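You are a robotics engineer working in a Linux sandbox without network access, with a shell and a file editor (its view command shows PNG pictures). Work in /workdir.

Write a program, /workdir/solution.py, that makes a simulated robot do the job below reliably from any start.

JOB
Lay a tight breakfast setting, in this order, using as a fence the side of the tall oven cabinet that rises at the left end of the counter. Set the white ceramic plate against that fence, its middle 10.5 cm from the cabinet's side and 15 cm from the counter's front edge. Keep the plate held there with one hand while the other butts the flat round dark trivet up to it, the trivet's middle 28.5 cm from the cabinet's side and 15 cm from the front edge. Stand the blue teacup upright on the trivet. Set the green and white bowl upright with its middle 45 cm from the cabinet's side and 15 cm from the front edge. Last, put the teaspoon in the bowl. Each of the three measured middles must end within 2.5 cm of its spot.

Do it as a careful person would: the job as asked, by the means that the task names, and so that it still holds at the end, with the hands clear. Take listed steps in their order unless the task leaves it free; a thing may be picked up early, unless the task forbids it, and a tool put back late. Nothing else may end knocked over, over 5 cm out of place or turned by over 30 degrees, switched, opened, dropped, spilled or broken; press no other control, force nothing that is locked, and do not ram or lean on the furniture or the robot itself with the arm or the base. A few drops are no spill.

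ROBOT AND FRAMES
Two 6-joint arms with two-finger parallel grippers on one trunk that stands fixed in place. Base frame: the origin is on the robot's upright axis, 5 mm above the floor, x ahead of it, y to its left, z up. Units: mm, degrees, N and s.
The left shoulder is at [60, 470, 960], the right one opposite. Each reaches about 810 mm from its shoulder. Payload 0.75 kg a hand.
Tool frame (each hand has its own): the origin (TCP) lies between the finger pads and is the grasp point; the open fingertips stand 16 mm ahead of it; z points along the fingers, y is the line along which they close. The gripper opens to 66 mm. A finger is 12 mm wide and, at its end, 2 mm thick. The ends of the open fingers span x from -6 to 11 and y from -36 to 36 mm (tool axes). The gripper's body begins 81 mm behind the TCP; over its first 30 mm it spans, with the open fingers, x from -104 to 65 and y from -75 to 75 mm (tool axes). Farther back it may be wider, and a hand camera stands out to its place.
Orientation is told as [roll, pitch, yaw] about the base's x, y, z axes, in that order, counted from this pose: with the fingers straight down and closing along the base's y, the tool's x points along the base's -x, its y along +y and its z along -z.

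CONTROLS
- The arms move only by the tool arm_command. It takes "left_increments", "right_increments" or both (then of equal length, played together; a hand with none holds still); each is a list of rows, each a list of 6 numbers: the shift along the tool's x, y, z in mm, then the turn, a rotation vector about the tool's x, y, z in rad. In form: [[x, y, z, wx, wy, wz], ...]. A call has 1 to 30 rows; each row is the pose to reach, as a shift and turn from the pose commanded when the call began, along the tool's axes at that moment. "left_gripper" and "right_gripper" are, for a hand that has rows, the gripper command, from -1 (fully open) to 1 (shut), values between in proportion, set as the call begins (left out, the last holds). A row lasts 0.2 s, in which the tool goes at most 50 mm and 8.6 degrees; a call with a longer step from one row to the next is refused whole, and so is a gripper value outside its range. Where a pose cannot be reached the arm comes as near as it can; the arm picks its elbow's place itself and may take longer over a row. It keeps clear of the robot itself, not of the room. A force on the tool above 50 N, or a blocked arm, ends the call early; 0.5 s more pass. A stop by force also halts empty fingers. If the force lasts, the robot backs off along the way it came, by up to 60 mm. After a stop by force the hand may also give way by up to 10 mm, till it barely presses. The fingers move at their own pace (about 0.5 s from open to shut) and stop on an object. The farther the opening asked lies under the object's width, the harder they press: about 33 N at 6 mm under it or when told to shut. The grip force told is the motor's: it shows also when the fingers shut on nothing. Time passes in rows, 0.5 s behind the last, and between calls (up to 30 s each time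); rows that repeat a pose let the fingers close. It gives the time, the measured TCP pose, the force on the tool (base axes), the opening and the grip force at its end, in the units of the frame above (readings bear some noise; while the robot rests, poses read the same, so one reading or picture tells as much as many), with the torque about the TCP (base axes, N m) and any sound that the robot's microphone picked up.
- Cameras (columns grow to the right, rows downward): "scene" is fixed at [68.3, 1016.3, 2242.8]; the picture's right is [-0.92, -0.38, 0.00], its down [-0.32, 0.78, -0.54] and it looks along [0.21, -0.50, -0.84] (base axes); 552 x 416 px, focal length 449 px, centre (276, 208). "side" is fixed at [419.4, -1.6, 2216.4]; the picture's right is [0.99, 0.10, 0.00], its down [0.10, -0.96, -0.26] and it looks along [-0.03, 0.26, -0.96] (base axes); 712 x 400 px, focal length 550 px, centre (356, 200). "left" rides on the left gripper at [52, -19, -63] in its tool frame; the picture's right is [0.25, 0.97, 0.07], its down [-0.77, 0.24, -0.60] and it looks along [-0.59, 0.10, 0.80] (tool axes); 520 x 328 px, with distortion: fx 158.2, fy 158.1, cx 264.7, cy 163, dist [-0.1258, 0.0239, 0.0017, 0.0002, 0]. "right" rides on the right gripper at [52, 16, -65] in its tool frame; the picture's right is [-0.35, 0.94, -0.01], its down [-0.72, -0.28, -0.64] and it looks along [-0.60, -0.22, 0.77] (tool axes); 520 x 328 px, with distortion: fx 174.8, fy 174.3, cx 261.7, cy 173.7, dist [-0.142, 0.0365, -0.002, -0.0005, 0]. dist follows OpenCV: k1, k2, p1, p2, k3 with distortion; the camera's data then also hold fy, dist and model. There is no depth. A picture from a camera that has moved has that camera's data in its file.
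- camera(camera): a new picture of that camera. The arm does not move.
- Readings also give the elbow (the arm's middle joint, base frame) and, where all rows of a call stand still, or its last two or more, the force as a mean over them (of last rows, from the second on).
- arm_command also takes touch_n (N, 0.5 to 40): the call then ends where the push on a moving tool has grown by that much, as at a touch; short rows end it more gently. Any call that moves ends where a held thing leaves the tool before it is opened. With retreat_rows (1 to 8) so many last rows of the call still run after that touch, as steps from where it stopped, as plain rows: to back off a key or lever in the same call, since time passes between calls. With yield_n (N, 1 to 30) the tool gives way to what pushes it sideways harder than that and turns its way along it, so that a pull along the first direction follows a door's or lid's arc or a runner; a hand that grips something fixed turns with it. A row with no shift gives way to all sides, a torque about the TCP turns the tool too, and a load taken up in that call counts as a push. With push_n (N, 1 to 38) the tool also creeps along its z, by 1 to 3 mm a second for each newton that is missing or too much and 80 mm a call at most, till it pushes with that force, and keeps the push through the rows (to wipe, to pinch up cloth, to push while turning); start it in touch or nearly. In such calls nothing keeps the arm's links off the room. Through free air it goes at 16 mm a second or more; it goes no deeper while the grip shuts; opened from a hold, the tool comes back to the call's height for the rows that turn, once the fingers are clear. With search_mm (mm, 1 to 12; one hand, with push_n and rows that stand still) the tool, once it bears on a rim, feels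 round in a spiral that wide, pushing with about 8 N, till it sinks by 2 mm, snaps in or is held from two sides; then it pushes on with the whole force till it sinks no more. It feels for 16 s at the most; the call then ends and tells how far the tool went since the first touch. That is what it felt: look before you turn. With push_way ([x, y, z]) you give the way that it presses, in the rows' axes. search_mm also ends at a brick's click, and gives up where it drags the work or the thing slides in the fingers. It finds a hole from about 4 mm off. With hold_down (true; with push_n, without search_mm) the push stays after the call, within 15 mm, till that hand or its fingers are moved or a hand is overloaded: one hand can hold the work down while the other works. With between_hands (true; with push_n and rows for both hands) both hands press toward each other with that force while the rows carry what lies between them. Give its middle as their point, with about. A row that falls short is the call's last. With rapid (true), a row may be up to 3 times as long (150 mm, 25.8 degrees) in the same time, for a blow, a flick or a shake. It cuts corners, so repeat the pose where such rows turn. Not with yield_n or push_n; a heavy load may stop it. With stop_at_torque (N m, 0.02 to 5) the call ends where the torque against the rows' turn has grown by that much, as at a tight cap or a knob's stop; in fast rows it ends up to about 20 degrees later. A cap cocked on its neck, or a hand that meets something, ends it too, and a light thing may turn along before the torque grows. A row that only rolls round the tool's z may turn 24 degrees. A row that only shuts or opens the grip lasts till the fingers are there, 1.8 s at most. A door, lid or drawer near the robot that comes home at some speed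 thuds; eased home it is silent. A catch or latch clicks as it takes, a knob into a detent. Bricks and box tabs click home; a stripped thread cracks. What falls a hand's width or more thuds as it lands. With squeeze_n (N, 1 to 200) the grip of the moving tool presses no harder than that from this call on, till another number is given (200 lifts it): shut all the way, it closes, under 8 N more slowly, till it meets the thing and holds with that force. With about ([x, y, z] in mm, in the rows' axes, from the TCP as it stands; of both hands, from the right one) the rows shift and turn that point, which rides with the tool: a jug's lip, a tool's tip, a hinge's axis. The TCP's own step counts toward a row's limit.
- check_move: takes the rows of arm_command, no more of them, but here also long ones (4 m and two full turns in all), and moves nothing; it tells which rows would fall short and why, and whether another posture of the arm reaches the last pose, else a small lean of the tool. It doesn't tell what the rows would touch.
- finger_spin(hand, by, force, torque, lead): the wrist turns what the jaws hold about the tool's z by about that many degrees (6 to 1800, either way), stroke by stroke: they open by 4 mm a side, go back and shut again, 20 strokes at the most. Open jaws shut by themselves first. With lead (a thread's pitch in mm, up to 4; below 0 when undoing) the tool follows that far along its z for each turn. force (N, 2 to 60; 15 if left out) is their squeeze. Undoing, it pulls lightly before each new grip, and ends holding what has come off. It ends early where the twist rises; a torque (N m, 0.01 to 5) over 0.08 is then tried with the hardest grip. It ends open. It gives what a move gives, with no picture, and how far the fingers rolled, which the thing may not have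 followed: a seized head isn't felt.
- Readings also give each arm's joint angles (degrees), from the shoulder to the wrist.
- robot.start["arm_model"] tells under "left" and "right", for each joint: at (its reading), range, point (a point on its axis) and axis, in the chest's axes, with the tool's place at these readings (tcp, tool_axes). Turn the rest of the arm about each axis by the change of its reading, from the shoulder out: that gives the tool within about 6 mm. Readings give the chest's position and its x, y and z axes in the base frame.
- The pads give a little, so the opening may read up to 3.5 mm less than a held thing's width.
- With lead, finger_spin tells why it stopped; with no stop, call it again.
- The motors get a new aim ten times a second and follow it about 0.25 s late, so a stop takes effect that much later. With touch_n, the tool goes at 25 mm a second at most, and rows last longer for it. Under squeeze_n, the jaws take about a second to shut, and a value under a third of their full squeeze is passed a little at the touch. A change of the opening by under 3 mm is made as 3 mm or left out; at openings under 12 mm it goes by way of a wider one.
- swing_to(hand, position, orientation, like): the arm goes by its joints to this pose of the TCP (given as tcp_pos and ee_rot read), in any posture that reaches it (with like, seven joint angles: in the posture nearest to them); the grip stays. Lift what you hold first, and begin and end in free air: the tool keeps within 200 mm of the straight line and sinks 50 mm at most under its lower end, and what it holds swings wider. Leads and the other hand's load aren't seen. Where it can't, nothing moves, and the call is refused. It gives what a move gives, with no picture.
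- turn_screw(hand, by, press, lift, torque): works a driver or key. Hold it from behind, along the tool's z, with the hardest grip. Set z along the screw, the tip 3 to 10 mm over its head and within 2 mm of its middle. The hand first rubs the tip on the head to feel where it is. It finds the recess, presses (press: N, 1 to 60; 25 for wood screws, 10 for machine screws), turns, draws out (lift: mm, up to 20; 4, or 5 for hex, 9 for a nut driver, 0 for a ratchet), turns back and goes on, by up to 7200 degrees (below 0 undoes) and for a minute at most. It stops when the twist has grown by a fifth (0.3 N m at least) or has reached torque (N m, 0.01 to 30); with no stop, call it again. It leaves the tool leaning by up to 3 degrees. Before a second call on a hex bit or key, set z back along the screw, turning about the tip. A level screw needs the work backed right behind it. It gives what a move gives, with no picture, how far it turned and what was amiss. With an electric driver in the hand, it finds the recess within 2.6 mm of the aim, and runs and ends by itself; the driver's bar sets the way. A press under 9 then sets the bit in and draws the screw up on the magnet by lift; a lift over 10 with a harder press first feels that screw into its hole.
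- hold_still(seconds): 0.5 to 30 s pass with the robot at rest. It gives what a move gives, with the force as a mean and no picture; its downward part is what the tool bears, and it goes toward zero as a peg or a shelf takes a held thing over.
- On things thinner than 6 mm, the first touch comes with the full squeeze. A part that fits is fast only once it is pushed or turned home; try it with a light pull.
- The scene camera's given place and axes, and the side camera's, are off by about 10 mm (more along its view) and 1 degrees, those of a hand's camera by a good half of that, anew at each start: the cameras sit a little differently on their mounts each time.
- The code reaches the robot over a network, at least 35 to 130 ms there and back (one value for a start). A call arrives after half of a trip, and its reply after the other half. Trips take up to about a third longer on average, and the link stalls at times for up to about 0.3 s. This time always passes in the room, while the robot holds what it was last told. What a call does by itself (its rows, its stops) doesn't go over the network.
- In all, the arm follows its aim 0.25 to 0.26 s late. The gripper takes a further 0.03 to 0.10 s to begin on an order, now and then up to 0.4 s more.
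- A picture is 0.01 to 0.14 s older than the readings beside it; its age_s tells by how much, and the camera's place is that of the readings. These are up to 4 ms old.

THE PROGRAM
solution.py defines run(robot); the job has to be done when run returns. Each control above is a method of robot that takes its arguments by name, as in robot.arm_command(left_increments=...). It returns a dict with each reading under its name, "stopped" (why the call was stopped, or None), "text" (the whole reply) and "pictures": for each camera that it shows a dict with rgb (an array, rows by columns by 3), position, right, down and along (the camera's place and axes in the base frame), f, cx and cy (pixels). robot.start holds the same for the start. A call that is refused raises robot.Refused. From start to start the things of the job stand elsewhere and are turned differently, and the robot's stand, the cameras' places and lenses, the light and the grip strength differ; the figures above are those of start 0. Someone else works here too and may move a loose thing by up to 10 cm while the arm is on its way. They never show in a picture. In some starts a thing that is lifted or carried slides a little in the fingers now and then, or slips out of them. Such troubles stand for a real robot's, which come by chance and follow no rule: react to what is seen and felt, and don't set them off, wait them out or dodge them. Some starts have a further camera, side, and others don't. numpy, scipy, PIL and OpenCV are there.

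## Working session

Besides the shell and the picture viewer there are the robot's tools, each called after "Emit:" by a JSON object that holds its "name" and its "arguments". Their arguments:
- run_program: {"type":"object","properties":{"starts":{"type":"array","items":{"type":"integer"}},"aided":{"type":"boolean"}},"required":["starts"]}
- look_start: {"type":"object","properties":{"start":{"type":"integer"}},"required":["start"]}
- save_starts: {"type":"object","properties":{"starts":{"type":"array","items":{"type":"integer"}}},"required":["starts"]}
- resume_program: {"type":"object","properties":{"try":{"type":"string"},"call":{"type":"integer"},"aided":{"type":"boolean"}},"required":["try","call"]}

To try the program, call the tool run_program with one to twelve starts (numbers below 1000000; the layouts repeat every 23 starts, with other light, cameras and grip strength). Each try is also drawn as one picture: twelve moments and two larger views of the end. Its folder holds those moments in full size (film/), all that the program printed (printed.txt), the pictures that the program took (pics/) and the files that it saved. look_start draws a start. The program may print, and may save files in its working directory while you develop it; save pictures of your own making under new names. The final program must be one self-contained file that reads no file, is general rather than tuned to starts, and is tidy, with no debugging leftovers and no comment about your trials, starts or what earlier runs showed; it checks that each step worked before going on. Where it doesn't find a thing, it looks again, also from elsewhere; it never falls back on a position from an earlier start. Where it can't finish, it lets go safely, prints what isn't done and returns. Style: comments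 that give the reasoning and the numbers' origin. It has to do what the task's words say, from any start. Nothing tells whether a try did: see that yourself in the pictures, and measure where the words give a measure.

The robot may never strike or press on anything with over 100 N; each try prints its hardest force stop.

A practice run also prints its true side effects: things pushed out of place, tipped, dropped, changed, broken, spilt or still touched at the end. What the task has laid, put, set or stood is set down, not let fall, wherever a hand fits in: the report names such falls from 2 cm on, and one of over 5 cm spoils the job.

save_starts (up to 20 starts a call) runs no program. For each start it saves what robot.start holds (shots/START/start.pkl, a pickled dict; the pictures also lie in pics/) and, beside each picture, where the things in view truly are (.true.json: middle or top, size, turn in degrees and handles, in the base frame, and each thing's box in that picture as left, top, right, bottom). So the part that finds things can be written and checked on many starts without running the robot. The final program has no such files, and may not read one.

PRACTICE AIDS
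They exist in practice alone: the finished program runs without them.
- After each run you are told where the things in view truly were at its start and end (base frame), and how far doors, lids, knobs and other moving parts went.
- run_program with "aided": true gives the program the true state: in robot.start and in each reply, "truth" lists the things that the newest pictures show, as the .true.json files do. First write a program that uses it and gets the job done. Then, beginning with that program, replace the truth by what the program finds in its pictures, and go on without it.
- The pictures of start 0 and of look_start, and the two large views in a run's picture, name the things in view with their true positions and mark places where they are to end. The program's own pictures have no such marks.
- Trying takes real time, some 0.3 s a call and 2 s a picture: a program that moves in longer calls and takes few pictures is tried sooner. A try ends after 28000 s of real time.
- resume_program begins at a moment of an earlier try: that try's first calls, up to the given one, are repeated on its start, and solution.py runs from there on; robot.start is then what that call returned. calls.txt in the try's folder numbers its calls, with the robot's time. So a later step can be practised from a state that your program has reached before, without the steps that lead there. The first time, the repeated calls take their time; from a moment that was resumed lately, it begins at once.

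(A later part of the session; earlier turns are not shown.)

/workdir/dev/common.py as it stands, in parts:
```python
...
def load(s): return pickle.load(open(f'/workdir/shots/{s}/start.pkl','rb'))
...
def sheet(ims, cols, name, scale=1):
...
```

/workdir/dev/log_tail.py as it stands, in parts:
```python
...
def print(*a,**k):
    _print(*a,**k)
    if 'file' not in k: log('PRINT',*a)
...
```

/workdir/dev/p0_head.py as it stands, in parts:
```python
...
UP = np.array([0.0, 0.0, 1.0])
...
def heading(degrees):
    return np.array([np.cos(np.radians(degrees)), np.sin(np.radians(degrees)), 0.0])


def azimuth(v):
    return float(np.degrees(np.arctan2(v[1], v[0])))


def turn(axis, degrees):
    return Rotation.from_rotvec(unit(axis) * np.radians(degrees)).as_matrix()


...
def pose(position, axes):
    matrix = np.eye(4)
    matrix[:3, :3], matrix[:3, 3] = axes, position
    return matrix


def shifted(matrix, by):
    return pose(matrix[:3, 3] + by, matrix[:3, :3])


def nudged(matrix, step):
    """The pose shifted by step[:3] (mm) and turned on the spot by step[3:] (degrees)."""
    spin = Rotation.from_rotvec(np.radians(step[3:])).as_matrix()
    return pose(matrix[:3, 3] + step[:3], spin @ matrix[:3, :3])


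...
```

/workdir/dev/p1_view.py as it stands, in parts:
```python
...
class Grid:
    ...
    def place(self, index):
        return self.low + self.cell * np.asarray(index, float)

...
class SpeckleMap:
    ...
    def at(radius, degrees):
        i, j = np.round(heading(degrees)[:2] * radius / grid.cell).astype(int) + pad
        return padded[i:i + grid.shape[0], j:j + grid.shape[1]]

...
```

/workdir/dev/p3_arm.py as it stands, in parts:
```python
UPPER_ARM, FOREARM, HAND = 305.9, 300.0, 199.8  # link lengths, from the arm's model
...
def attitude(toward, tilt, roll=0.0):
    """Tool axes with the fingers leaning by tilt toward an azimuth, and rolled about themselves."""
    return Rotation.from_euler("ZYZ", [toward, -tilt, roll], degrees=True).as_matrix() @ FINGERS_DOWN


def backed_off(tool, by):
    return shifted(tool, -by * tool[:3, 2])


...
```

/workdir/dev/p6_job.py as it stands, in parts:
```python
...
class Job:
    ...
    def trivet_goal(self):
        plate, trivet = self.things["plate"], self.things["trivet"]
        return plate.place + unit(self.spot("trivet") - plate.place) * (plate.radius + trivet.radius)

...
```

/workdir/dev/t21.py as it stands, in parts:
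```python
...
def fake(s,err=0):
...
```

```bash
cd /workdir/dev; for s in 1 7 0; do echo == $s; grep -A100 "find spoon" ../runs/012_start$s/log.txt | cut -c1-120 | grep -v "locate\|#.* mv" | head -12; done; grep "mv l" ../runs/012_start1/log.txt | tail -9 | cut -c1-100; grep "locate right" ../runs/012_start7/log.txt; sed -n 33,41p ../runs/012_start1/calls.txt | cut -c1-150
python3 - <<'E'
from common import *
ims=[]
for s in (1,0):
    R=pickle.load(open(f'../runs/012_start{s}/rec.pkl','rb'))
    r=R[5 if s==1 else -1]
    ims+=[cv2.resize(v['rgb'],(480,300)) for v in r['views']]
sheet(ims,3,'v/a.png')
E
```

```text
== 1
  find spoon OK 0.64 r70.0 [653. 248.   0.] -98 TRUE [645. 239.] z[ 0. 13.] tilt 0 yaw 83.0
  plan 0 left (array([305.,  58.,  22.]), array([  1., -45.,   0., -88.])) (array([105.,  47.,  22.]), array([  1., -45.
  find plate OK 0.61 r99.0 [305. 160.   0.]  TRUE [300. 150.] z[ 0. 20.] tilt 0 yaw -89.0
  plan 0 left (array([305.,  58.,  22.]), array([  1., -45.,   0., -88.])) (array([105.,  47.,  22.]), array([  1., -45.
   #35 grip l (26,) {} 25.9 [299.  -2.  83.]
   #39 grip l (0, 32) {} 0.0 [303.  60.  23.]
PRINT Not done: the plate's rim is not between the fingers
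cpu
19.42689496
plate TRUE [299. 247.] z[ 0. 20.] tilt 0 yaw -89.0
trivet TRUE [488. 100.] z[-2. 10.] tilt 0 yaw -89.0
cup TRUE [505. 322.] z[ 0. 62.] tilt 0 yaw 98.0
== 7
  find spoon OK 0.62 r70.0 [653. 314.   0.] 32 TRUE [647. 310.] z[-1. 14.] tilt 0 yaw -150.0
  plan 2 left (array([304.,  50.,  22.]), array([ -0., -45.,   0., -90.])) (array([105.,  47.,  22.]), array([ -0., -45.
  find plate OK 0.60 r99.0 [303. 152.   0.]  TRUE [300. 150.] z[-1. 19.] tilt 0 yaw -90.0
  plan 1 left (array([303.,  49.,  22.]), array([ -0., -45.,   0., -90.])) (array([105.,  47.,  22.]), array([ -0., -45.
   #46 grip l (26,) {} 25.9 [307. -14.  89.]
   #49 grip l (0, 32) {} 4.2 [305.  52.  26.]
  find plate OK 0.60 r99.0 [120. 151.   0.]  TRUE [118. 149.] z[-1. 20.] tilt 0 yaw -91.0
  find plate OK 0.62 r99.0 [ 98. 149.   0.]  TRUE [ 95. 147.] z[-1. 19.] tilt 0 yaw -91.0
  plan inf
   #60 grip l (26,) {} 26.2 [95. 46. 25.]
   #63 grip l (66.0,) {} 66.1 [ 98. -29. 100.]
  plan inf
== 0
  find spoon OK 0.66 r70.0 [602. 321.   0.] -142 TRUE [602. 325.] z[ 0. 14.] tilt 0 yaw 39.0
  plan 16 left (array([356.,  61.,  22.]), array([ 27., -36.,   0., -54.])) (array([157.,  59.,  22.]), array([ 27., -36
  find plate OK 0.61 r101.0 [303. 152.   0.]  TRUE [305. 152.] z[ 0. 21.] tilt 0 yaw -84.0
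  plan 18 left (array([356.,  62.,  22.]), array([ 24., -32.,   0., -54.])) (array([157.,  60.,  22.]), array([ 24., -32
   #41 grip l (26,) {} 26.0 [390.   8.  96.]
   #45 grip l (0, 32) {} 5.6 [354.  62.  26.]
  find plate NO 0.39 r101.0 [115. 147.   0.]  TRUE [116. 146.] z[ 0. 21.] tilt 0 yaw -85.0
  plan inf
  plan inf
  plan inf
  plan inf
  plan inf
   #21 mv l [262.  87. 180.] miss [  5.9  -0.5 -14.    1.5   1.    0.5] J [40 28  0 45  0 98 40] o 6
   #24 mv l [ 159. -183.  231.] miss [-2.9  6.6  1.6 -0.4 -1.   0.5] J [ 63 -20   0  93  -1 107   8]
   #29 mv l [305.  -6. 165.] miss [ 3.4  2.8 -1.2  0.4 -0.1  0.8] J [ 67   8   0  86 -45  74 -11] o 
   #30 mv l [305.  -6.  85.] miss [ 3.8  3.7 -0.5  0.7 -0.3  0.6] J [ 67  11   0  98 -49  64   0] o 
   #36 mv l [305.  29.  50.] miss [ 1.2  3.5  0.5  0.4 -0.1  0.3] J [ 63  15   0 100 -52  56   3] o 
   #37 mv l [305.  29.  50.] miss [-0.6  0.6  0.   0.5 -0.2 -0.2] J [ 63  15   0  99 -52  56   3] o 
   #38 mv l [305.  58.  22.] miss [ 0.8  1.3  2.4  0.3 -0.5  0.1] J [ 60  20   0  98 -55  51   5] o 
   #40 mv l [303.  60. 165.] miss [ 2.4 -0.8 -5.6  0.7 -0.3 -0.1] J [ 59  13   0  81 -44  67 -17] o 
   #41 mv l [ 158. -178.  233.] miss [-1.9  1.4  3.9 -0.7 -1.2 -0.4] J [ 63 -20   0  92  -1 106   8]
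  locate right 221 [ 1.3  9.2  3.  -0.6 -3.   4.9]
33 70.7 s camera
34 70.9 s camera
35 72.3 s arm_command
36 73.9 s arm_command
37 75.1 s arm_command
38 77.5 s arm_command
39 78.5 s arm_command
40 80.9 s arm_command
41 84.8 s arm_command
```

View /workdir/dev/v/a.png

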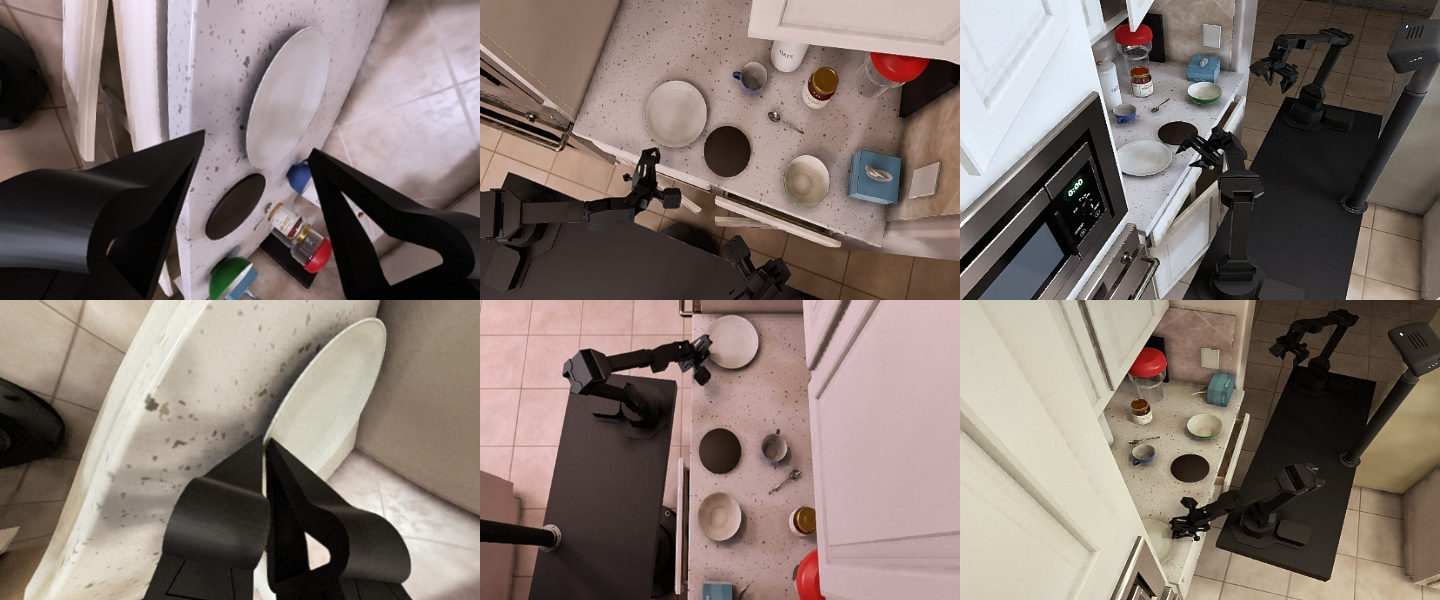

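```bash
cd /workdir/dev; grep "find\|mount" ../runs/012_start7/log.txt | head -5|cut -c1-100; grep "mv r" ../runs/012_start7/log.txt|cut -c1-100; cat > t23.py <<'E'
from t21 import *
for s in (1,8,13,18,20,9):
    j=fake(s,1);T=j.things;T['plate'].place=j.scene.counter.at(97,150);T['trivet'].place=j.trivet_goal();c=T['cup'];r=j.right
    d=c.place-r.shoulder;print(s,np.linalg.norm(d[:2]),c.place[2],'handle rel',(azimuth(c.handle)-azimuth(d)+180)%360-180,r.error,np.linalg.norm((c.place-j.left.shoulder)[:2]))
    best={}
    for around,tip,roll in itertools.product(range(0,360,10),range(-55,56,5),(90,-90)):
        tool=backed_off(pose(c.place+40*heading(around)+62*UP,attitude(around+180,5,roll)@turn([0,1,0],tip)),-5)
        if tool[2,0]>0: continue
        far=np.linalg.norm(backed_off(nudged(shifted(tool,12*UP),-r.error),HAND)[:3,3]-r.shoulder)
        k=int((around-azimuth(d)+180)%360-180);best[k]=min(best.get(k,1e9),far)
    print({k:int(v) for k,v in best.items() if v<612})
E
python3 t23.py
```

```text
  find trivet OK 0.74 r75.0 [514. 113.   0.]  TRUE [512. 113.] z[-2. 10.] tilt 0 yaw 90.0
  find plate OK 0.65 r99.0 [304. 152.   0.]  TRUE [300. 150.] z[-1. 19.] tilt 0 yaw -90.0
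  find bowl OK 0.70 r75.0 [777. 123.   0.]  TRUE [771. 123.] z[-1. 68.] tilt 0 yaw -16.0
  find cup OK 0.64 r42.0 [361. 329.   0.] -115 TRUE [356. 325.] z[-1. 61.] tilt 0 yaw -113.0
  find spoon OK 0.62 r70.0 [653. 314.   0.] 32 TRUE [647. 310.] z[-1. 14.] tilt 0 yaw -150.0
   #3 mv r [ 175. -250. 1150.] miss [-3.4 -4.1  3.3  0.7 -0.4 -0.2] J [ 63 -20   0  92   0 107   8] 
   #10 mv r [ 175. -250. 1150.] miss [-1.  -0.7  1.9  0.3 -0.2 -0.1] J [ 62 -19   0  92   0 107   8]
   #31 mv r [656.  96. 180.] miss [ 3.1 -0.5 -2.9  0.4  0.2 -0. ] J [ 38  28   0  42   0 110  38] o 
   #34 mv r [641.  59. 180.] miss [ 2.5  0.5 -7.9 -0.5  1.2  0. ] J [ 43  23   0  51   0 107  43] o 
   #37 mv r [627.  22. 180.] miss [-2.8 -0.9  1.  -0.   0.2  0.2] J [ 48  17   0  58   0 104  48] o 
   #66 mv r [ 733. -158.  230.] miss [-2.2 -1.5  4.7  1.1 -0.8  0. ] J [ 60 -20   0  93   3 107  10]
1 736.5990485599206 921.0 handle rel 66.41786668671705 [-1.6  1.7  1.1  0.7  0.1  1.4] 841.3083150126612
{88: 600, 98: 591, 108: 588, 118: 591, 128: 601, -131: 608, -121: 596, -111: 590, -101: 590, -91: 596, -81: 608}
8 717.945170850215 922.0 handle rel 177.19869531640762 [-2.9  2.7  2.9  3.5  1.9 -0.1] 864.4203817307023
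{71: 609, 81: 591, 91: 579, 101: 572, 111: 571, 121: 577, 131: 589, 141: 606, -138: 599, -128: 583, -118: 573, -108: 569, -98: 572, -88: 581, -78: 595}
13 711.4220132178356 917.0 handle rel -31.5209946362709 [ 5.5  0.1 -1.5  1.5  1.1 -0.9] 791.181989310096
{65: 609, 75: 589, 85: 573, 95: 563, 105: 559, 115: 561, 125: 570, 135: 584, 145: 603, -144: 598, -134: 580, -124: 566, -114: 559, -104: 557, -94: 563, -84: 574, -74: 591}
18 677.820374922155 908.0 handle rel -134.35025301124276 [-1.1  1.7  4.8  7.1 -2.3  2.7] 800.2251077636865
{66: 595, 76: 575, 86: 558, 96: 547, 106: 542, 116: 543, 126: 550, 136: 563, 146: 582, 156: 604, -153: 607, -143: 585, -133: 567, -123: 553, -113: 545, -103: 543, -93: 548, -83: 558, -73: 574, -63: 594}
20 694.0831087775383 910.0 handle rel -142.97393057640912 [-2.7 -2.7 -3.   2.3 -0.1  0.3] 782.7094708336807
{64: 606, 74: 585, 84: 568, 94: 557, 104: 552, 114: 554, 124: 561, 134: 575, 144: 593, -145: 595, -135: 576, -125: 562, -115: 554, -105: 552, -95: 556, -85: 567, -75: 583, -65: 603}
9 726.2763495664148 916.0 handle rel -134.55931742966533 [ 1.3  0.8 -1.2 -2.2 -5.1  3.5] 755.5649684486614
{82: 605, 92: 590, 102: 581, 112: 579, 122: 582, 132: 593, 142: 608, -127: 603, -117: 591, -107: 586, -97: 586, -87: 593, -77: 605}
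```

```bash
cd /workdir/dev; ls; wc -l p*.py log_tail.py common.py; cat p0_head.py p1_view.py
```

```text
common.py
e1.py
e2.py
e3.py
e4.py
e5.py
e6.py
log_tail.py
mk.sh
old_p1.txt
p0_head.py
p1_view.py
p2_find.py
p3_arm.py
p4_plan.py
p5_scene.py
p6_job.py
reg.pkl
t1.py
t10.py
t11.py
t12.py
t13.py
t14.py
t15.py
t16.py
t17.py
t18.py
t19.py
t2.py
t20.py
t21.py
t22.py
t23.py
t3.py
t4.py
t5.py
t6.py
t7.py
t8.py
t9.py
v
xlib.py
   76 p0_head.py
  297 p1_view.py
  197 p2_find.py
  133 p3_arm.py
   71 p4_plan.py
  202 p5_scene.py
  238 p6_job.py
   61 log_tail.py
   46 common.py
 1321 total
import itertools
from dataclasses import dataclass, replace

import cv2
import numpy as np
from scipy import ndimage
from scipy.optimize import least_squares
from scipy.spatial.transform import Rotation

DEBUG = {}
UP = np.array([0.0, 0.0, 1.0])
FINGERS_DOWN = np.diag([-1.0, 1.0, -1.0])  # tool axes at roll = pitch = yaw = 0


class Setback(Exception):
    """An attempt went wrong, but another may succeed."""


class Trouble(Exception):
    """The job can't be finished."""


def unit(v):
    return np.asarray(v, float) / np.linalg.norm(v)


def heading(degrees):
    return np.array([np.cos(np.radians(degrees)), np.sin(np.radians(degrees)), 0.0])


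def azimuth(v):
    return float(np.degrees(np.arctan2(v[1], v[0])))


def turn(axis, degrees):
    return Rotation.from_rotvec(unit(axis) * np.radians(degrees)).as_matrix()


def flat(v):
    return np.array([v[0], v[1], 0.0])


def pose(position, axes):
    matrix = np.eye(4)
    matrix[:3, :3], matrix[:3, 3] = axes, position
    return matrix


def shifted(matrix, by):
    return pose(matrix[:3, 3] + by, matrix[:3, :3])


def nudged(matrix, step):
    """The pose shifted by step[:3] (mm) and turned on the spot by step[3:] (degrees)."""
    spin = Rotation.from_rotvec(np.radians(step[3:])).as_matrix()
    return pose(matrix[:3, 3] + step[:3], spin @ matrix[:3, :3])


def difference(a, b):
    """The step that nudges pose b onto pose a."""
    spin = Rotation.from_matrix(a[:3, :3] @ b[:3, :3].T).as_rotvec()
    return np.r_[a[:3, 3] - b[:3, 3], np.degrees(spin)]


def apply(matrix, points):
    return np.asarray(points) @ matrix[:3, :3].T + matrix[:3, 3]


def blur(image, sigma):
    return cv2.GaussianBlur(image, (0, 0), sigma)


def disc(radius):
    return cv2.getStructuringElement(cv2.MORPH_ELLIPSE, (2 * int(radius) + 1,) * 2)


def crest(three):
    """Where the parabola through three neighbouring values is highest, from the middle one."""
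    return np.clip((three[0] - three[2]) / (2 * (three[0] - 2 * three[1] + three[2]) - 1e-9), -1, 1)


class Grid:
    """A level raster in the base frame: rows run along x, columns along y."""

    def __init__(self, low, high, cell):
        self.low, self.cell = np.array(low[:2], float), cell
        self.x, self.y = np.meshgrid(np.arange(low[0], high[0] + cell / 2, cell),
                                     np.arange(low[1], high[1] + cell / 2, cell), indexing="ij")
        self.shape = self.x.shape

    @classmethod
    def around(cls, middle, half, cell):
        return cls(np.asarray(middle) - half, np.asarray(middle) + half, cell)

    def points(self, z):
        return np.dstack([self.x, self.y, np.full(self.shape, z)])

    def place(self, index):
        return self.low + self.cell * np.asarray(index, float)

    def peak(self, image):
        """An image's highest value, and its place to a fraction of a cell."""
        i, j = np.add(np.unravel_index(image[1:-1, 1:-1].argmax(), np.subtract(self.shape, 2)), 1)
        return float(image[i, j]), self.place((i + crest(image[i - 1:i + 2, j]), j + crest(image[i, j - 1:j + 2])))

    def sample(self, image, points):
        index = (np.asarray(points)[..., :2] - self.low) / self.cell
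        return ndimage.map_coordinates(image, np.moveaxis(index, -1, 0), order=1, mode="nearest")


# All that lies ahead of the robot and within either arm's reach.
AHEAD = Grid((120, -900), (1000, 1100), 2.0)


# The corners of the open fingertips that a hand's camera sees farthest out (tool axes).
TIP_CORNERS = np.array([[6.0, -34.0, 16.0], [6.0, 34.0, 16.0]])


class View:
    """One picture with its lens and pose.

    given is the pose that was told for what carries the camera (the tool, or a fixed camera
    itself), mount the camera's pose on it, and error the step from given to the truth.
    """

    def __init__(self, name, picture, tool=None):
        self.name, self.on_hand = name, tool is not None
        self.rgb = np.asarray(picture["rgb"], np.float32)
        self.focal = np.array([picture["f"], picture.get("fy", picture["f"])])
        self.centre = np.array([picture["cx"], picture["cy"]]) - 0.5  # pixel middles at integers
        self.dist = np.array(picture.get("dist", np.zeros(5)), float)
        axes = np.column_stack([picture["right"], picture["down"], picture["along"]])
        self.pose = pose(picture["position"], Rotation.from_matrix(axes).as_matrix())
        self.given = tool if self.on_hand else self.pose
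        self.mount = np.linalg.inv(self.given) @ self.pose
        self.error = np.zeros(6)
        self.white = np.log(np.percentile(self.rgb, 75, axis=(0, 1)) + 12)  # until the counter is known
        # The usual size of that error (mm and degrees), from the robot's description.
        self.doubt = np.repeat([4.0, 2.5] if self.on_hand else [10.0, 0.7], 3)

    def pose_with(self, error):
        return nudged(self.given, error) @ self.mount

    def correct(self, error):
        self.error, self.pose = error, self.pose_with(error)

    def project(self, points):
        """Pixels of base-frame points, and which of them fall in the picture."""
        local = (points - self.pose[:3, 3]) @ self.pose[:3, :3]
        depth = np.maximum(local[..., 2], 1.0)
        x, y = local[..., 0] / depth, local[..., 1] / depth
        k1, k2, p1, p2, k3 = self.dist
        r2 = x * x + y * y
        gain = 1 + r2 * (k1 + r2 * (k2 + r2 * k3))
        pixels = np.stack([x * gain + 2 * p1 * x * y + p2 * (r2 + 2 * x * x),
                           y * gain + 2 * p2 * x * y + p1 * (r2 + 2 * y * y)], -1)
        pixels = pixels * self.focal + self.centre
        # Far off the axis the lens polynomial folds back into the picture.
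        seen = (r2 < 6) & (1 + r2 * (3 * k1 + 5 * k2 * r2) > 0.2) & (local[..., 2] > 1)
        rows, columns = self.rgb.shape[:2]
        seen &= (pixels[..., 0] >= 0) & (pixels[..., 0] <= columns - 1)
        seen &= (pixels[..., 1] >= 0) & (pixels[..., 1] <= rows - 1)
        return pixels, seen

    def colours(self, points):
        """Log colours at a 2-D array of points; logs make contrast independent of the light."""
        pixels, seen = self.project(points)
        pixels = np.clip(pixels, -1, 4000).astype(np.float32)
        rgb = cv2.remap(self.rgb, pixels, None, cv2.INTER_CUBIC, borderMode=cv2.BORDER_REPLICATE)
        return np.log(np.maximum(rgb, 0) + 12), seen  # the offset quiets the grain in black

    def rays(self, points):
        """Unit directions to base-frame points, in the camera's own axes."""
        local = (points - self.pose[:3, 3]) @ self.pose[:3, :3]
        return local / np.linalg.norm(local, axis=-1, keepdims=True)

    def grain(self, points):
        """Roughly how many mm of a level surface one pixel covers at these points."""
        offset = points - self.pose[:3, 3]
        depth = np.maximum(offset @ self.pose[:3, 2], 1.0)
        slant = np.linalg.norm(offset, axis=-1) / np.maximum(-offset[..., 2], 1.0)
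        return depth * slant / self.focal[0]


def mount_error(views):
    """How far (tool axes) a hand's camera sits from its given place; None if it can't be told.

    The views must show the open fingers. What stays black in all of them is finger, and the
    fingertips' true places are known.
    """
    light = np.max([view.rgb.max(2) / np.percentile(view.rgb.max(2), 80) for view in views], 0)
    z, y = np.meshgrid(np.arange(-25, 65, 0.25), np.arange(-70, 70, 0.25), indexing="ij")
    plane = np.dstack([np.full(z.shape, TIP_CORNERS[0, 0]), y, z])
    pixels = views[-1].project(apply(views[-1].given, plane))[0].astype(np.float32)
    labels, _ = ndimage.label(cv2.remap(light, pixels, None, cv2.INTER_LINEAR, borderValue=1) < 0.55)
    fingers = sorted(set(labels[0]) - {0}, key=lambda label: -np.sum(labels[0] == label))[:2]
    if len(fingers) < 2 or np.isin(labels[-1], fingers).any():
        return None
    tips = [plane[(labels == f) & (z > z[labels == f].max() - 1)].mean(0) for f in fingers]
    camera = views[-1].mount[:3, 3]
    rays = np.array([unit(tip - camera) for tip in sorted(tips, key=lambda tip: tip[1])])
    fit = least_squares(lambda error: np.cross(TIP_CORNERS - camera - error, rays).ravel(), np.zeros(3))
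    return fit.x if np.abs(fit.fun).max() < 0.8 and np.linalg.norm(fit.x) < 35 else None


def on_level(camera, rays, z):
    """Where rays (in the axes of a camera pose) meet the height z."""
    ways = rays @ camera[:3, :3].T
    return camera[:3, 3] + ways * ((z - camera[2, 3]) / np.minimum(ways[..., 2:], -1e-3))


def speckles(view, z):
    """The counter's dark specks as this view shows them on AHEAD, and a weight for each cell.

    The smaller curvature of the brightness answers to spots, but not to edges or shadows.
    """
    points = AHEAD.points(z)
    colours, seen = view.colours(points)
    grey = blur(colours.mean(2), 2.0)
    a, b, c = (cv2.Sobel(grey, -1, *order) / 4 for order in ((2, 0), (1, 1), (0, 2)))
    spots = (a + c) / 2 - np.hypot((a - c) / 2, b)
    grain = view.grain(points)
    seen &= grain < 7  # the specks are 3 to 10 mm across
    if seen.any():
        seen &= grey > np.percentile(grey[seen], 90) - 0.8  # not the black robot or the trivet
    seen = cv2.erode(seen.astype(np.float32), disc(4))
    spots = np.clip(spots, -0.0012, 0.0075)  # so that no single strong spot decides a match
    spots -= blur(spots * seen, 8) / np.maximum(blur(seen, 8), 1e-3)
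    return 100 * spots * seen, (seen / np.maximum(grain, 1.5) ** 2).astype(np.float32)


def match_patches(new, known, search, half=17):
    """Cells of two speckle images that show the same patch of counter: two arrays of indices."""
    (image, weight), (reference, known_weight) = new, known
    size = 2 * half + 1
    filled = cv2.blur(((weight > 0) & (known_weight > 0)).astype(np.float32), (size, size))
    rim = half + search
    filled[:rim] = filled[-rim:] = filled[:, :rim] = filled[:, -rim:] = 0
    stride = int(np.clip(np.sqrt((filled > 0.6).sum() / 300), 6, half))
    here, there = [], []
    for i, j in np.argwhere(filled[::stride, ::stride] > 0.6) * stride:
        patch = image[i - half:i + half + 1, j - half:j + half + 1]
        window = reference[i - rim:i + rim + 1, j - rim:j + rim + 1]
        score = cv2.matchTemplate(window, patch, cv2.TM_CCOEFF_NORMED)
        a, b = np.unravel_index(score.argmax(), score.shape)
        if 0.42 < score[a, b] and 0 < a < 2 * search and 0 < b < 2 * search:
            here.append((i, j))
            there.append((i + a - search + crest(score[a - 1:a + 2, b]),
                          j + b - search + crest(score[a, b - 1:b + 2])))
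    return np.reshape(here, (-1, 2)).astype(float), np.reshape(there, (-1, 2))


class SpeckleMap:
    """The counter's speckle pattern, gathered from this start's pictures.

    Matching a picture to it gives the camera's true pose over the counter, and so the hand's.
    """

    def __init__(self, z):
        self.z = z
        self.bare, self.witnesses = np.zeros(AHEAD.shape, bool), []
        self.clear()

    def clear(self):
        self.total, self.weight = np.zeros((2, *AHEAD.shape), np.float32)

    def add(self, view):
        image, weight = speckles(view, self.z)
        self.total += image * weight
        self.weight += weight

    def confirm(self, view):
        """Mark as bare where this view and one from elsewhere show the same specks."""
        image, _ = speckles(view, self.z)
        strength, eye = np.sqrt(blur(image * image, 6) + 0.003), view.pose[:3, 3]
        for other, other_strength, other_eye in self.witnesses:
            if np.linalg.norm(eye - other_eye) > 60:
                self.bare |= blur(image * other, 6) > 0.5 * strength * other_strength
        self.witnesses.append((image, strength, eye))

    def lift(self, index):
        return np.c_[AHEAD.place(index), np.full(len(index), self.z)]

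    def align(self, view, search):
        """One round of matching and pose fitting; gives the number of patches that agree."""
        known = self.total / np.maximum(self.weight, 1e-6), self.weight
        here, there = match_patches(speckles(view, self.z), known, search)
        if len(here) < 10:
            return 0
        _, agree = cv2.findHomography(here, there, cv2.RANSAC, 2.0 if search > 8 else 1.0)
        agree = agree.ravel() > 0
        if agree.sum() < 10:
            return 0
        rays, targets = view.rays(self.lift(here[agree])), self.lift(there[agree])
        weight = 1 / np.maximum(view.grain(targets), 1.0)[:, None]

        def misfit(error):
            miss = on_level(view.pose_with(error), rays, self.z) - targets
            return np.r_[(miss[:, :2] * weight).ravel(), error / view.doubt]

        fit = least_squares(misfit, view.error, loss="soft_l1")
        view.correct(fit.x)
        view.white = np.median(view.colours(targets[None])[0][0], axis=0)
        return int((np.hypot(*fit.fun[:-6].reshape(-1, 2).T) < 1.5).sum())

    def locate(self, view):
        """Correct the view's pose; False if the pattern isn't recognised in it."""
        guess, best = view.error, (0, view.error)
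        for yaw in (0, 5, -5):  # patches only match while they are turned by a few degrees
            view.correct(guess + [0, 0, 0, 0, 0, yaw])
            count = self.align(view, 28) and self.align(view, 8) and self.align(view, 3)
            if count > best[0] and (count >= 50 or np.all(np.abs(view.error) < 5 * view.doubt)):
                best = count, view.error
            if best[0] >= 50:
                break
        view.count = best[0]
        view.correct(best[1] if best[0] >= 25 else guess)
        return best[0] >= 25

    def adjust(self, views):
        """Fit all poses and the counter's height together, so that their errors average out."""
        images = [speckles(view, self.z) for view in views]
        pairs = []
        for a, b in itertools.combinations(range(len(views)), 2):
            here, there = (self.lift(index) for index in match_patches(images[a], images[b], 3))
            if len(here) >= 10:
                grain = np.hypot(views[a].grain(here), views[b].grain(there))[:, None]
                pairs.append((a, b, views[a].rays(here), views[b].rays(there), grain))
        if not pairs:
            return
        mean_height = np.mean([view.pose[2, 3] for view in views]) - self.z

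        def misfit(x):
            errors, z = x[:-1].reshape(-1, 6), x[-1]
            poses = [view.pose_with(error) for view, error in zip(views, errors)]
            # Dividing by the scale keeps the fit from shrinking the scene to shrink its misses.
            scale = (np.mean([p[2, 3] for p in poses]) - z) / mean_height
            miss = np.concatenate([(on_level(poses[a], ra, z) - on_level(poses[b], rb, z))[:, :2] / grain
                                   for a, b, ra, rb, grain in pairs]).ravel() * 2 / scale
            return np.r_[miss / (1 + miss * miss) ** 0.35, (errors / [view.doubt for view in views]).ravel()]

        start = np.r_[np.ravel([view.error for view in views]), self.z]
        x = least_squares(misfit, start, x_scale="jac", max_nfev=40).x
        self.z = x[-1]
        self.clear()
        for view, error in zip(views, x[:-1].reshape(-1, 6)):
            view.correct(error)
            self.add(view)


def spot_trivet(view, z):
    """The trivet in one uncorrected view, as (score, place): a dark disc with light all round."""
    grid = Grid((150, -800), (850, 900), 4.0)
    colours, seen = view.colours(grid.points(z + 10))
    grey = np.where(seen, blur(colours.mean(2), 0.8), np.nan)
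    pad = 32
    padded = np.pad(grey, pad, constant_values=np.nan)

    def at(radius, degrees):
        i, j = np.round(heading(degrees)[:2] * radius / grid.cell).astype(int) + pad
        return padded[i:i + grid.shape[0], j:j + grid.shape[1]]

    best = (0.0, np.zeros(3))
    for radius in (66, 75, 84):  # the height is only guessed, so the size is too
        votes = [np.clip((at(radius + 13, a) - np.fmax(at(radius - 13, a), at(radius / 3, a))) / 0.6, -0.5, 1)
                 for a in range(0, 360, 15)]
        score = blur(np.nan_to_num(votes).mean(0), 1.0)
        index = np.unravel_index(score.argmax(), grid.shape)
        if score[index] > best[0]:
            best = float(score[index]), np.r_[grid.place(index), z]
    return best
```

```bash
cd /workdir/dev; cat p2_find.py p3_arm.py
```

```text
@dataclass
class Thing:
    """Something seen: the middle of its foot, its size, and where its handle points."""
    place: np.ndarray
    radius: float
    height: float
    score: float
    handle: np.ndarray = None


@dataclass
class Counter:
    """The corner of the front edge and the fence, and the ways to the right and to the back."""
    corner: np.ndarray
    right: np.ndarray
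    back: np.ndarray

    def at(self, from_fence, from_edge, height=0.0):
        return self.corner + from_fence * self.right + from_edge * self.back + height * UP

    def measure(self, points):
        return (points - self.corner) @ np.column_stack([self.right, self.back, UP])


def correlate(image, kernel):
    return cv2.filter2D(np.ascontiguousarray(image, np.float32), -1, kernel.astype(np.float32))


def offsets(reach, cell):
    """A kernel's cells as complex numbers x + iy, in mm from its middle."""
    line = cell * np.arange(-int(reach / cell), int(reach / cell) + 1)
    return line[:, None] + 1j * line


def mean_over(image, mask):
    return correlate(image, mask / mask.sum())


def slope_of(image):
    return (cv2.Sobel(image, -1, 0, 1) + 1j * cv2.Sobel(image, -1, 1, 0)) / 8


def edges(view, grid, z):
    """A view laid on the height z: its edges, its log colours and where it shows anything.

    An edge is its slope squared as a complex number, so dark-to-light and light-to-dark count
    alike. Its strength levels off at about 1 % a cell, as white rims on the counter are faint.
    """
    colours, seen = view.colours(grid.points(z))
    colours = blur(colours, 0.9)
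    square = (slope_of(colours) ** 2).mean(2)
    seen = cv2.erode(seen.astype(np.float32), disc(3))
    return square / (np.abs(square) + 0.012 ** 2) * seen, colours - view.white, seen


def darkness(colours):
    """0 for the counter and the crockery, 1 for the trivet and the robot."""
    return np.clip((-0.55 - colours.max(-1)) / 0.35, 0, 1)


def blueness(colours):
    """0 for all that is grey, teal or black, 1 for the cup's glaze."""
    tint = np.minimum(colours[..., 2] - colours[..., 1], 0.7 * (colours[..., 2] - colours[..., 0]))
    return np.clip((tint - 0.2) / 0.15, 0, 1) * (colours[..., 2] > -1.1)


def find_line(views, z, near, normal, span, length, yaws):
    """The first long, straight step from light to dark on the height z, going along normal.

    Gives a point on it and its normal. Steps farther out are drawers, floor tiles or panels.
    """
    slopes, shown = 0.0, 0.0
    for view in views:
        colours, seen = view.colours(AHEAD.points(z))
        seen = cv2.erode(seen * (1 - darkness(blur(colours, 2) - view.white)), disc(3))
        slope = slope_of(blur(colours.mean(2), 0.9))
        slopes = slopes + seen * slope / np.hypot(np.abs(slope), 0.04)  # shadows set in more gently
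        shown = shown + seen
    distances, along = np.arange(*span, 1.0), np.arange(*length, 3.0)
    normals = [turn(UP, yaw) @ normal for yaw in yaws]
    scores = []
    for n in normals:
        points = near + distances[:, None, None] * n + along[:, None] * np.cross(n, UP)
        fall = -(AHEAD.sample(slopes, points) * complex(n[0], -n[1])).real
        scores.append(fall.mean(1) / (AHEAD.sample(shown, points).mean(1) + 0.5))
    row = np.max(scores, axis=1).argmax()
    profile = scores[row]
    peaks = (profile == ndimage.maximum_filter1d(profile, 13)) & (profile > max(0.25, 0.6 * profile.max()))
    DEBUG.setdefault('line', []).append((profile[peaks.argmax()], profile[:max(1,peaks.argmax()-12)].max(), profile.max()))
    if not peaks.any():
        return None
    return near + distances[peaks.argmax()] * normals[row], normals[row]


def find_counter(views, z, trivet):
    edge = find_line(views, z, np.r_[trivet[:2], z], heading(180), (0, 300), (-250, 450), np.arange(-14, 14, 0.25))
    if edge is None:
        return None
    back = -edge[1]
    fence = find_line(views, z, edge[0], np.cross(UP, back), (200, 750), (0, 330), np.arange(-1, 1.1, 0.5))
    # The light chamfer's outer end is what shows, about 3 mm before the top's edge.
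    return fence and Counter(fence[0] + 3 * back, np.cross(back, UP), back)


# Rim radius and height. Bowls come in several sizes, about 0.91 times as high as their radius.
RIMS = {"plate": [(r, 20.0) for r in (95.0, 97.0, 99.0, 101.0, 103.0)],
        "trivet": [(r, 9.0) for r in (72.0, 75.0, 78.0)],
        "cup": [(r, 62.0 * r / 42) for r in (40.0, 42.0, 44.0)],
        "bowl": [(r, 0.91 * r) for r in np.arange(65.0, 84, 2)]}


def looks_like(name, colours, seen, radius, cell):
    """From 0 to 1: whether the colours in and round a rim of this radius suit the thing."""
    away = np.abs(offsets(radius + 32, cell))
    inside, around = away < radius - 8, (away > radius + 2) & (away < radius + 32)
    if name == "trivet":
        return mean_over(darkness(colours) * seen, inside) / (mean_over(seen, inside) + 0.02)
    plain = 1 - mean_over(np.clip(np.ptp(colours, axis=2) / 0.2 - 1.5, 0, 1) * seen, inside)
    if name == "cup":
        return plain * np.clip(0.4 + mean_over(blueness(colours) * seen, around) / 0.03, 0, 1)
    return plain


def find_round(name, views, z, grid, allowed):
    """The best fitting rim of this kind of thing, standing on the height z, in all views at once."""
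    best = None
    for radius, height in RIMS[name]:
        spokes = offsets(radius + 6, grid.cell)
        ring = np.exp(-0.5 * ((np.abs(spokes) - radius) / 1.6) ** 2)
        kernel = ring / ring.sum() * np.exp(2j * np.angle(spokes))
        fit, shown = 0.0, 0.35  # a glimpse of a third of a rim shall count as half a find
        for view in views:
            field, colours, seen = edges(view, grid, z + height)
            if name != "trivet":
                seen = seen * (1 - cv2.erode(darkness(colours), disc(2)))
            rim = correlate(field.real * seen, kernel.real) + correlate(field.imag * seen, kernel.imag)
            fit = fit + rim * looks_like(name, colours, seen, radius, grid.cell)
            shown = shown + mean_over(seen, ring)
        score, place = grid.peak(allowed * fit / shown)
        DEBUG[name] = fit / shown if best is None else np.maximum(DEBUG[name], fit / shown)
        if best is None or score > best.score:
            best = Thing(np.r_[place, z], radius, height, score)
    return best


def find_handle(views, cup):
    """Where the cup's handle points: the side on which there is blue beside the cup's outline."""
    ways = np.array([heading(a) for a in range(0, 360, 5)])
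    loop = np.array([(50, 52), (58, 52), (65, 46), (66, 38), (62, 28), (54, 21)])  # radius, height
    points = cup.place + ways[:, None] * loop[:, :1] + loop[:, 1:] * UP
    votes = np.zeros(len(ways))
    for view in views:
        colours, seen = view.colours(points)
        colours -= view.white
        blue, eye = blueness(colours), view.pose[:3, 3]
        for share in np.linspace(0, 1, 7):  # sight lines that meet the cup itself tell nothing
            middle = cup.place + share * cup.height * UP
            crossing = eye + (points - eye) * ((middle[2] - eye[2]) / (points[..., 2:] - eye[2]))
            seen &= np.linalg.norm(crossing - middle, axis=-1) > cup.radius * (0.85 + 0.25 * share)
        votes += (seen * (blue - 0.4 * (1 - blue) * (1 - darkness(colours)))).sum(1)
    return ways[ndimage.gaussian_filter1d(votes, 1.5, mode="wrap").argmax()]


def find_spoon(views, z, grid, allowed):
    """The spoon: an oval head and a thin handle that both stand out from what lies beside them."""
    total, shown = 0.0, 0.2
    for view in views:
        colours, seen = view.colours(grid.points(z + 6))
        seen = seen * (1 - cv2.dilate(cv2.erode(darkness(colours - view.white), disc(7)), disc(10)))
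        grey = np.clip(blur(colours.mean(2), 0.6) * 80 - 195, 0, 255).astype(np.uint8)
        ground = np.maximum(cv2.medianBlur(grey, 31), (view.white.mean() - 0.35) * 80 - 195)
        below = (ground.astype(np.float32) - grey) / 80
        total = total + seen * np.clip(np.maximum(below, -below - 0.05) / 0.25, 0, 1)
        shown = shown + seen
    contrast = total / shown

    def rate(length, yaw):
        cells = offsets(length / 2 + 20, grid.cell) * np.exp(-1j * np.radians(yaw)) * 140 / length
        along, across = cells.real, cells.imag  # for a 140 mm spoon, whose head is 44 by 29 mm
        oval = np.hypot((along + 48) / 22, across / 14.5)
        halo = (oval > 1.25) & (oval < 1.75)
        head = mean_over(contrast, oval < 1) - np.maximum.reduce(
            [mean_over(contrast, halo & side) for side in (across > 8, across < -8, along < -68)])
        stem = (along > -20) & (along < 68)
        flanks = [mean_over(contrast, stem & (np.abs(across - side) < 4)) for side in (-12, 12)]
        handle = mean_over(contrast, stem & (np.abs(across) < 3.5)) - np.maximum(*flanks)
        M = np.sqrt(np.maximum(head, 0) * np.maximum(handle, 0))
        DEBUG['spoon'] = np.maximum(DEBUG['spoon'], M)
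        score, place = grid.peak(allowed * np.sqrt(np.maximum(head, 0) * np.maximum(handle, 0)))
        return Thing(np.r_[place, z], length / 2, 14.0, score, heading(yaw))

    DEBUG['spoon'] = 0
    rough = max((rate(140, yaw) for yaw in range(0, 360, 6)), key=lambda spoon: spoon.score)
    return max((rate(length, azimuth(rough.handle) + yaw) for length in (130, 140, 150) for yaw in (-2, 0, 2)),
               key=lambda spoon: spoon.score)


UPPER_ARM, FOREARM, HAND = 305.9, 300.0, 199.8  # link lengths, from the arm's model
WIDE_OPEN = 66.0
# Friction and gravity leave waist, shoulder and elbow this many degrees behind their aim,
# when turning backward (first row) and forward (second row).
JOINT_LAG = np.array([[-0.2, -1.8, -0.9], [0.2, 0.75, 0.7]])


def attitude(toward, tilt, roll=0.0):
    """Tool axes with the fingers leaning by tilt toward an azimuth, and rolled about themselves."""
    return Rotation.from_euler("ZYZ", [toward, -tilt, roll], degrees=True).as_matrix() @ FINGERS_DOWN


def backed_off(tool, by):
    return shifted(tool, -by * tool[:3, 2])


class Arm:
    """One arm. Goals are true poses over the counter; readings are off from them by self.error."""

    def __init__(self, robot, name):
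        self.robot, self.name = robot, name
        self.side = 1 if name == "left" else -1
        self.shoulder = np.array([60.0, 470.0 * self.side, 960.0])
        self.error = np.zeros(6)
        self.mount_error = None
        self.lag = JOINT_LAG.copy()
        self.take(robot.start)
        self.aim = self.read  # the commanded pose, from which a call's rows are counted

    def take(self, reply):
        axes = Rotation.from_euler("xyz", reply[self.name + "_ee_rot"], degrees=True).as_matrix()
        self.read = pose(reply[self.name + "_tcp_pos"], axes @ FINGERS_DOWN)
        self.opening = reply[self.name + "_opening"]

    @property
    def tool(self):
        return nudged(self.read, self.error)

    def joints(self, read):
        """Waist, upper arm (from upright) and elbow bend in degrees; a bend of 0 is out of reach."""
        wrist = backed_off(read, HAND)[:3, 3] - self.shoulder
        far = np.linalg.norm(wrist)
        at_shoulder = np.arccos(np.clip((UPPER_ARM ** 2 + far ** 2 - FOREARM ** 2) / (2 * UPPER_ARM * far), -1, 1))
        bend = np.arccos(np.clip((far ** 2 - UPPER_ARM ** 2 - FOREARM ** 2) / (2 * UPPER_ARM * FOREARM), -1, 1))
        return np.degrees([np.arctan2(wrist[1], wrist[0]), np.arccos(wrist[2] / far) - at_shoulder, bend])

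    def forearm(self, joints):
        """The forearm's pose: its origin is the elbow, and its z runs to the wrist."""
        waist, upper, bend = joints
        above, below = Rotation.from_euler("ZY", [[waist, upper], [waist, upper + bend]], degrees=True).as_matrix()
        return pose(self.shoulder + UPPER_ARM * above[:, 2], below)

    def split(self, read):
        """A pose as position, lean and yaw, the yaw within the half turn that the wrist has each way."""
        axis = np.cross(-UP, read[:3, 2])
        lean = axis / max(np.linalg.norm(axis), 1e-9) * np.arccos(np.clip(-read[2, 2], -1, 1))
        yaw = azimuth(-Rotation.from_rotvec(-lean).apply(read[:3, 0]))
        waist = self.joints(read)[0]
        return np.r_[read[:3, 3], np.degrees(lean), waist + (yaw - waist + 180) % 360 - 180]

    def path(self, begin, end, pace):
        """Poses along a straight line, easing in and out, at most pace mm and 6.5 degrees apart."""
        begin = self.split(begin)
        change = self.split(end) - begin
        count = int(1.5 * max(np.linalg.norm(change[:3]) / pace, np.linalg.norm(change[3:]) / 6.5)) + 3
        shares = np.arange(1, count + 1) / count
        for share in shares * shares * (3 - 2 * shares):
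            step = begin + share * change
            yield share, nudged(pose(step[:3], attitude(step[6], 0)), np.r_[0, 0, 0, step[3:6]])

    def leading(self, read, lag):
        """The aim that the joints follow to this pose, if they lag by so much."""
        joints = self.joints(read)
        return self.forearm(joints + lag) @ np.linalg.inv(self.forearm(joints)) @ read

    def stroke(self, goal, pace, start=None):
        """Move straight to the goal, aiming ahead by the joints' lag; gives that lag at the end.

        A hand that presses on something gives its last goal as start, so that the push stays on.
        """
        begin = self.read if start is None else nudged(start, -self.error)
        joints = self.joints(begin)
        lag = np.clip(self.joints(self.aim) - joints, *self.lag)
        excess, aims = difference(self.aim, self.leading(begin, lag)), []
        for share, step in self.path(begin, nudged(goal, -self.error), pace):
            before, joints = joints, self.joints(step)
            lag = np.clip(lag + np.clip(3 * (joints - before), -0.9, 0.9), *self.lag)
            aims.append(nudged(self.leading(step, lag), (1 - share) * excess))
        for first in range(0, len(aims), 30):
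            self.command(aims[first:first + 30])
        return lag

    def move(self, goal, pace=32.0):
        """A stroke through free air, which shows how far each joint really lags."""
        expected = self.stroke(goal, pace)
        lag = self.joints(self.aim) - self.joints(self.read)
        if np.abs(lag).max() > 5:  # no friction does that: the robot has set its aim anew
            self.aim = self.leading(self.read, expected)
        else:
            self.lag += 0.8 * np.isclose(self.lag, expected) * (lag - self.lag)
            self.lag = np.array([np.minimum(self.lag[0], lag), np.maximum(self.lag[1], lag)])

    def settle(self, goal):
        for _ in range(3):
            self.move(goal)
            if np.linalg.norm(difference(goal, self.tool)[:3]) < 3:
                break

    def reaches(self, tool, bend=22):
        return self.joints(nudged(tool, -self.error))[2] > bend

    def eased(self, tool):
        """The pose, leaned outward about its TCP as far as it takes to reach it."""
        axis = np.cross(flat(tool[:3, 3] - self.shoulder), UP)
        for _ in range(40):
            if not self.reaches(tool):
                tool = nudged(tool, np.r_[unit(np.cross(axis, UP)), unit(axis)])
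        return tool

    def grip(self, opening, squeeze=200):
        self.command([self.aim], squeeze_n=squeeze, **{self.name + "_gripper": 1 - 2 * opening / WIDE_OPEN})

    def command(self, aims, **options):
        steps = [np.linalg.inv(self.aim) @ aim for aim in aims]
        rows = [np.round(np.r_[step[:3, 3], Rotation.from_matrix(step[:3, :3]).as_rotvec()], 5).tolist()
                for step in steps]
        reply = self.robot.arm_command(**{self.name + "_increments": rows}, **options)
        self.take(reply)
        self.aim = self.read if reply["stopped"] else aims[-1]
        if reply["stopped"]:
            raise Setback(f"the {self.name} arm was stopped: {reply['stopped']}")
```

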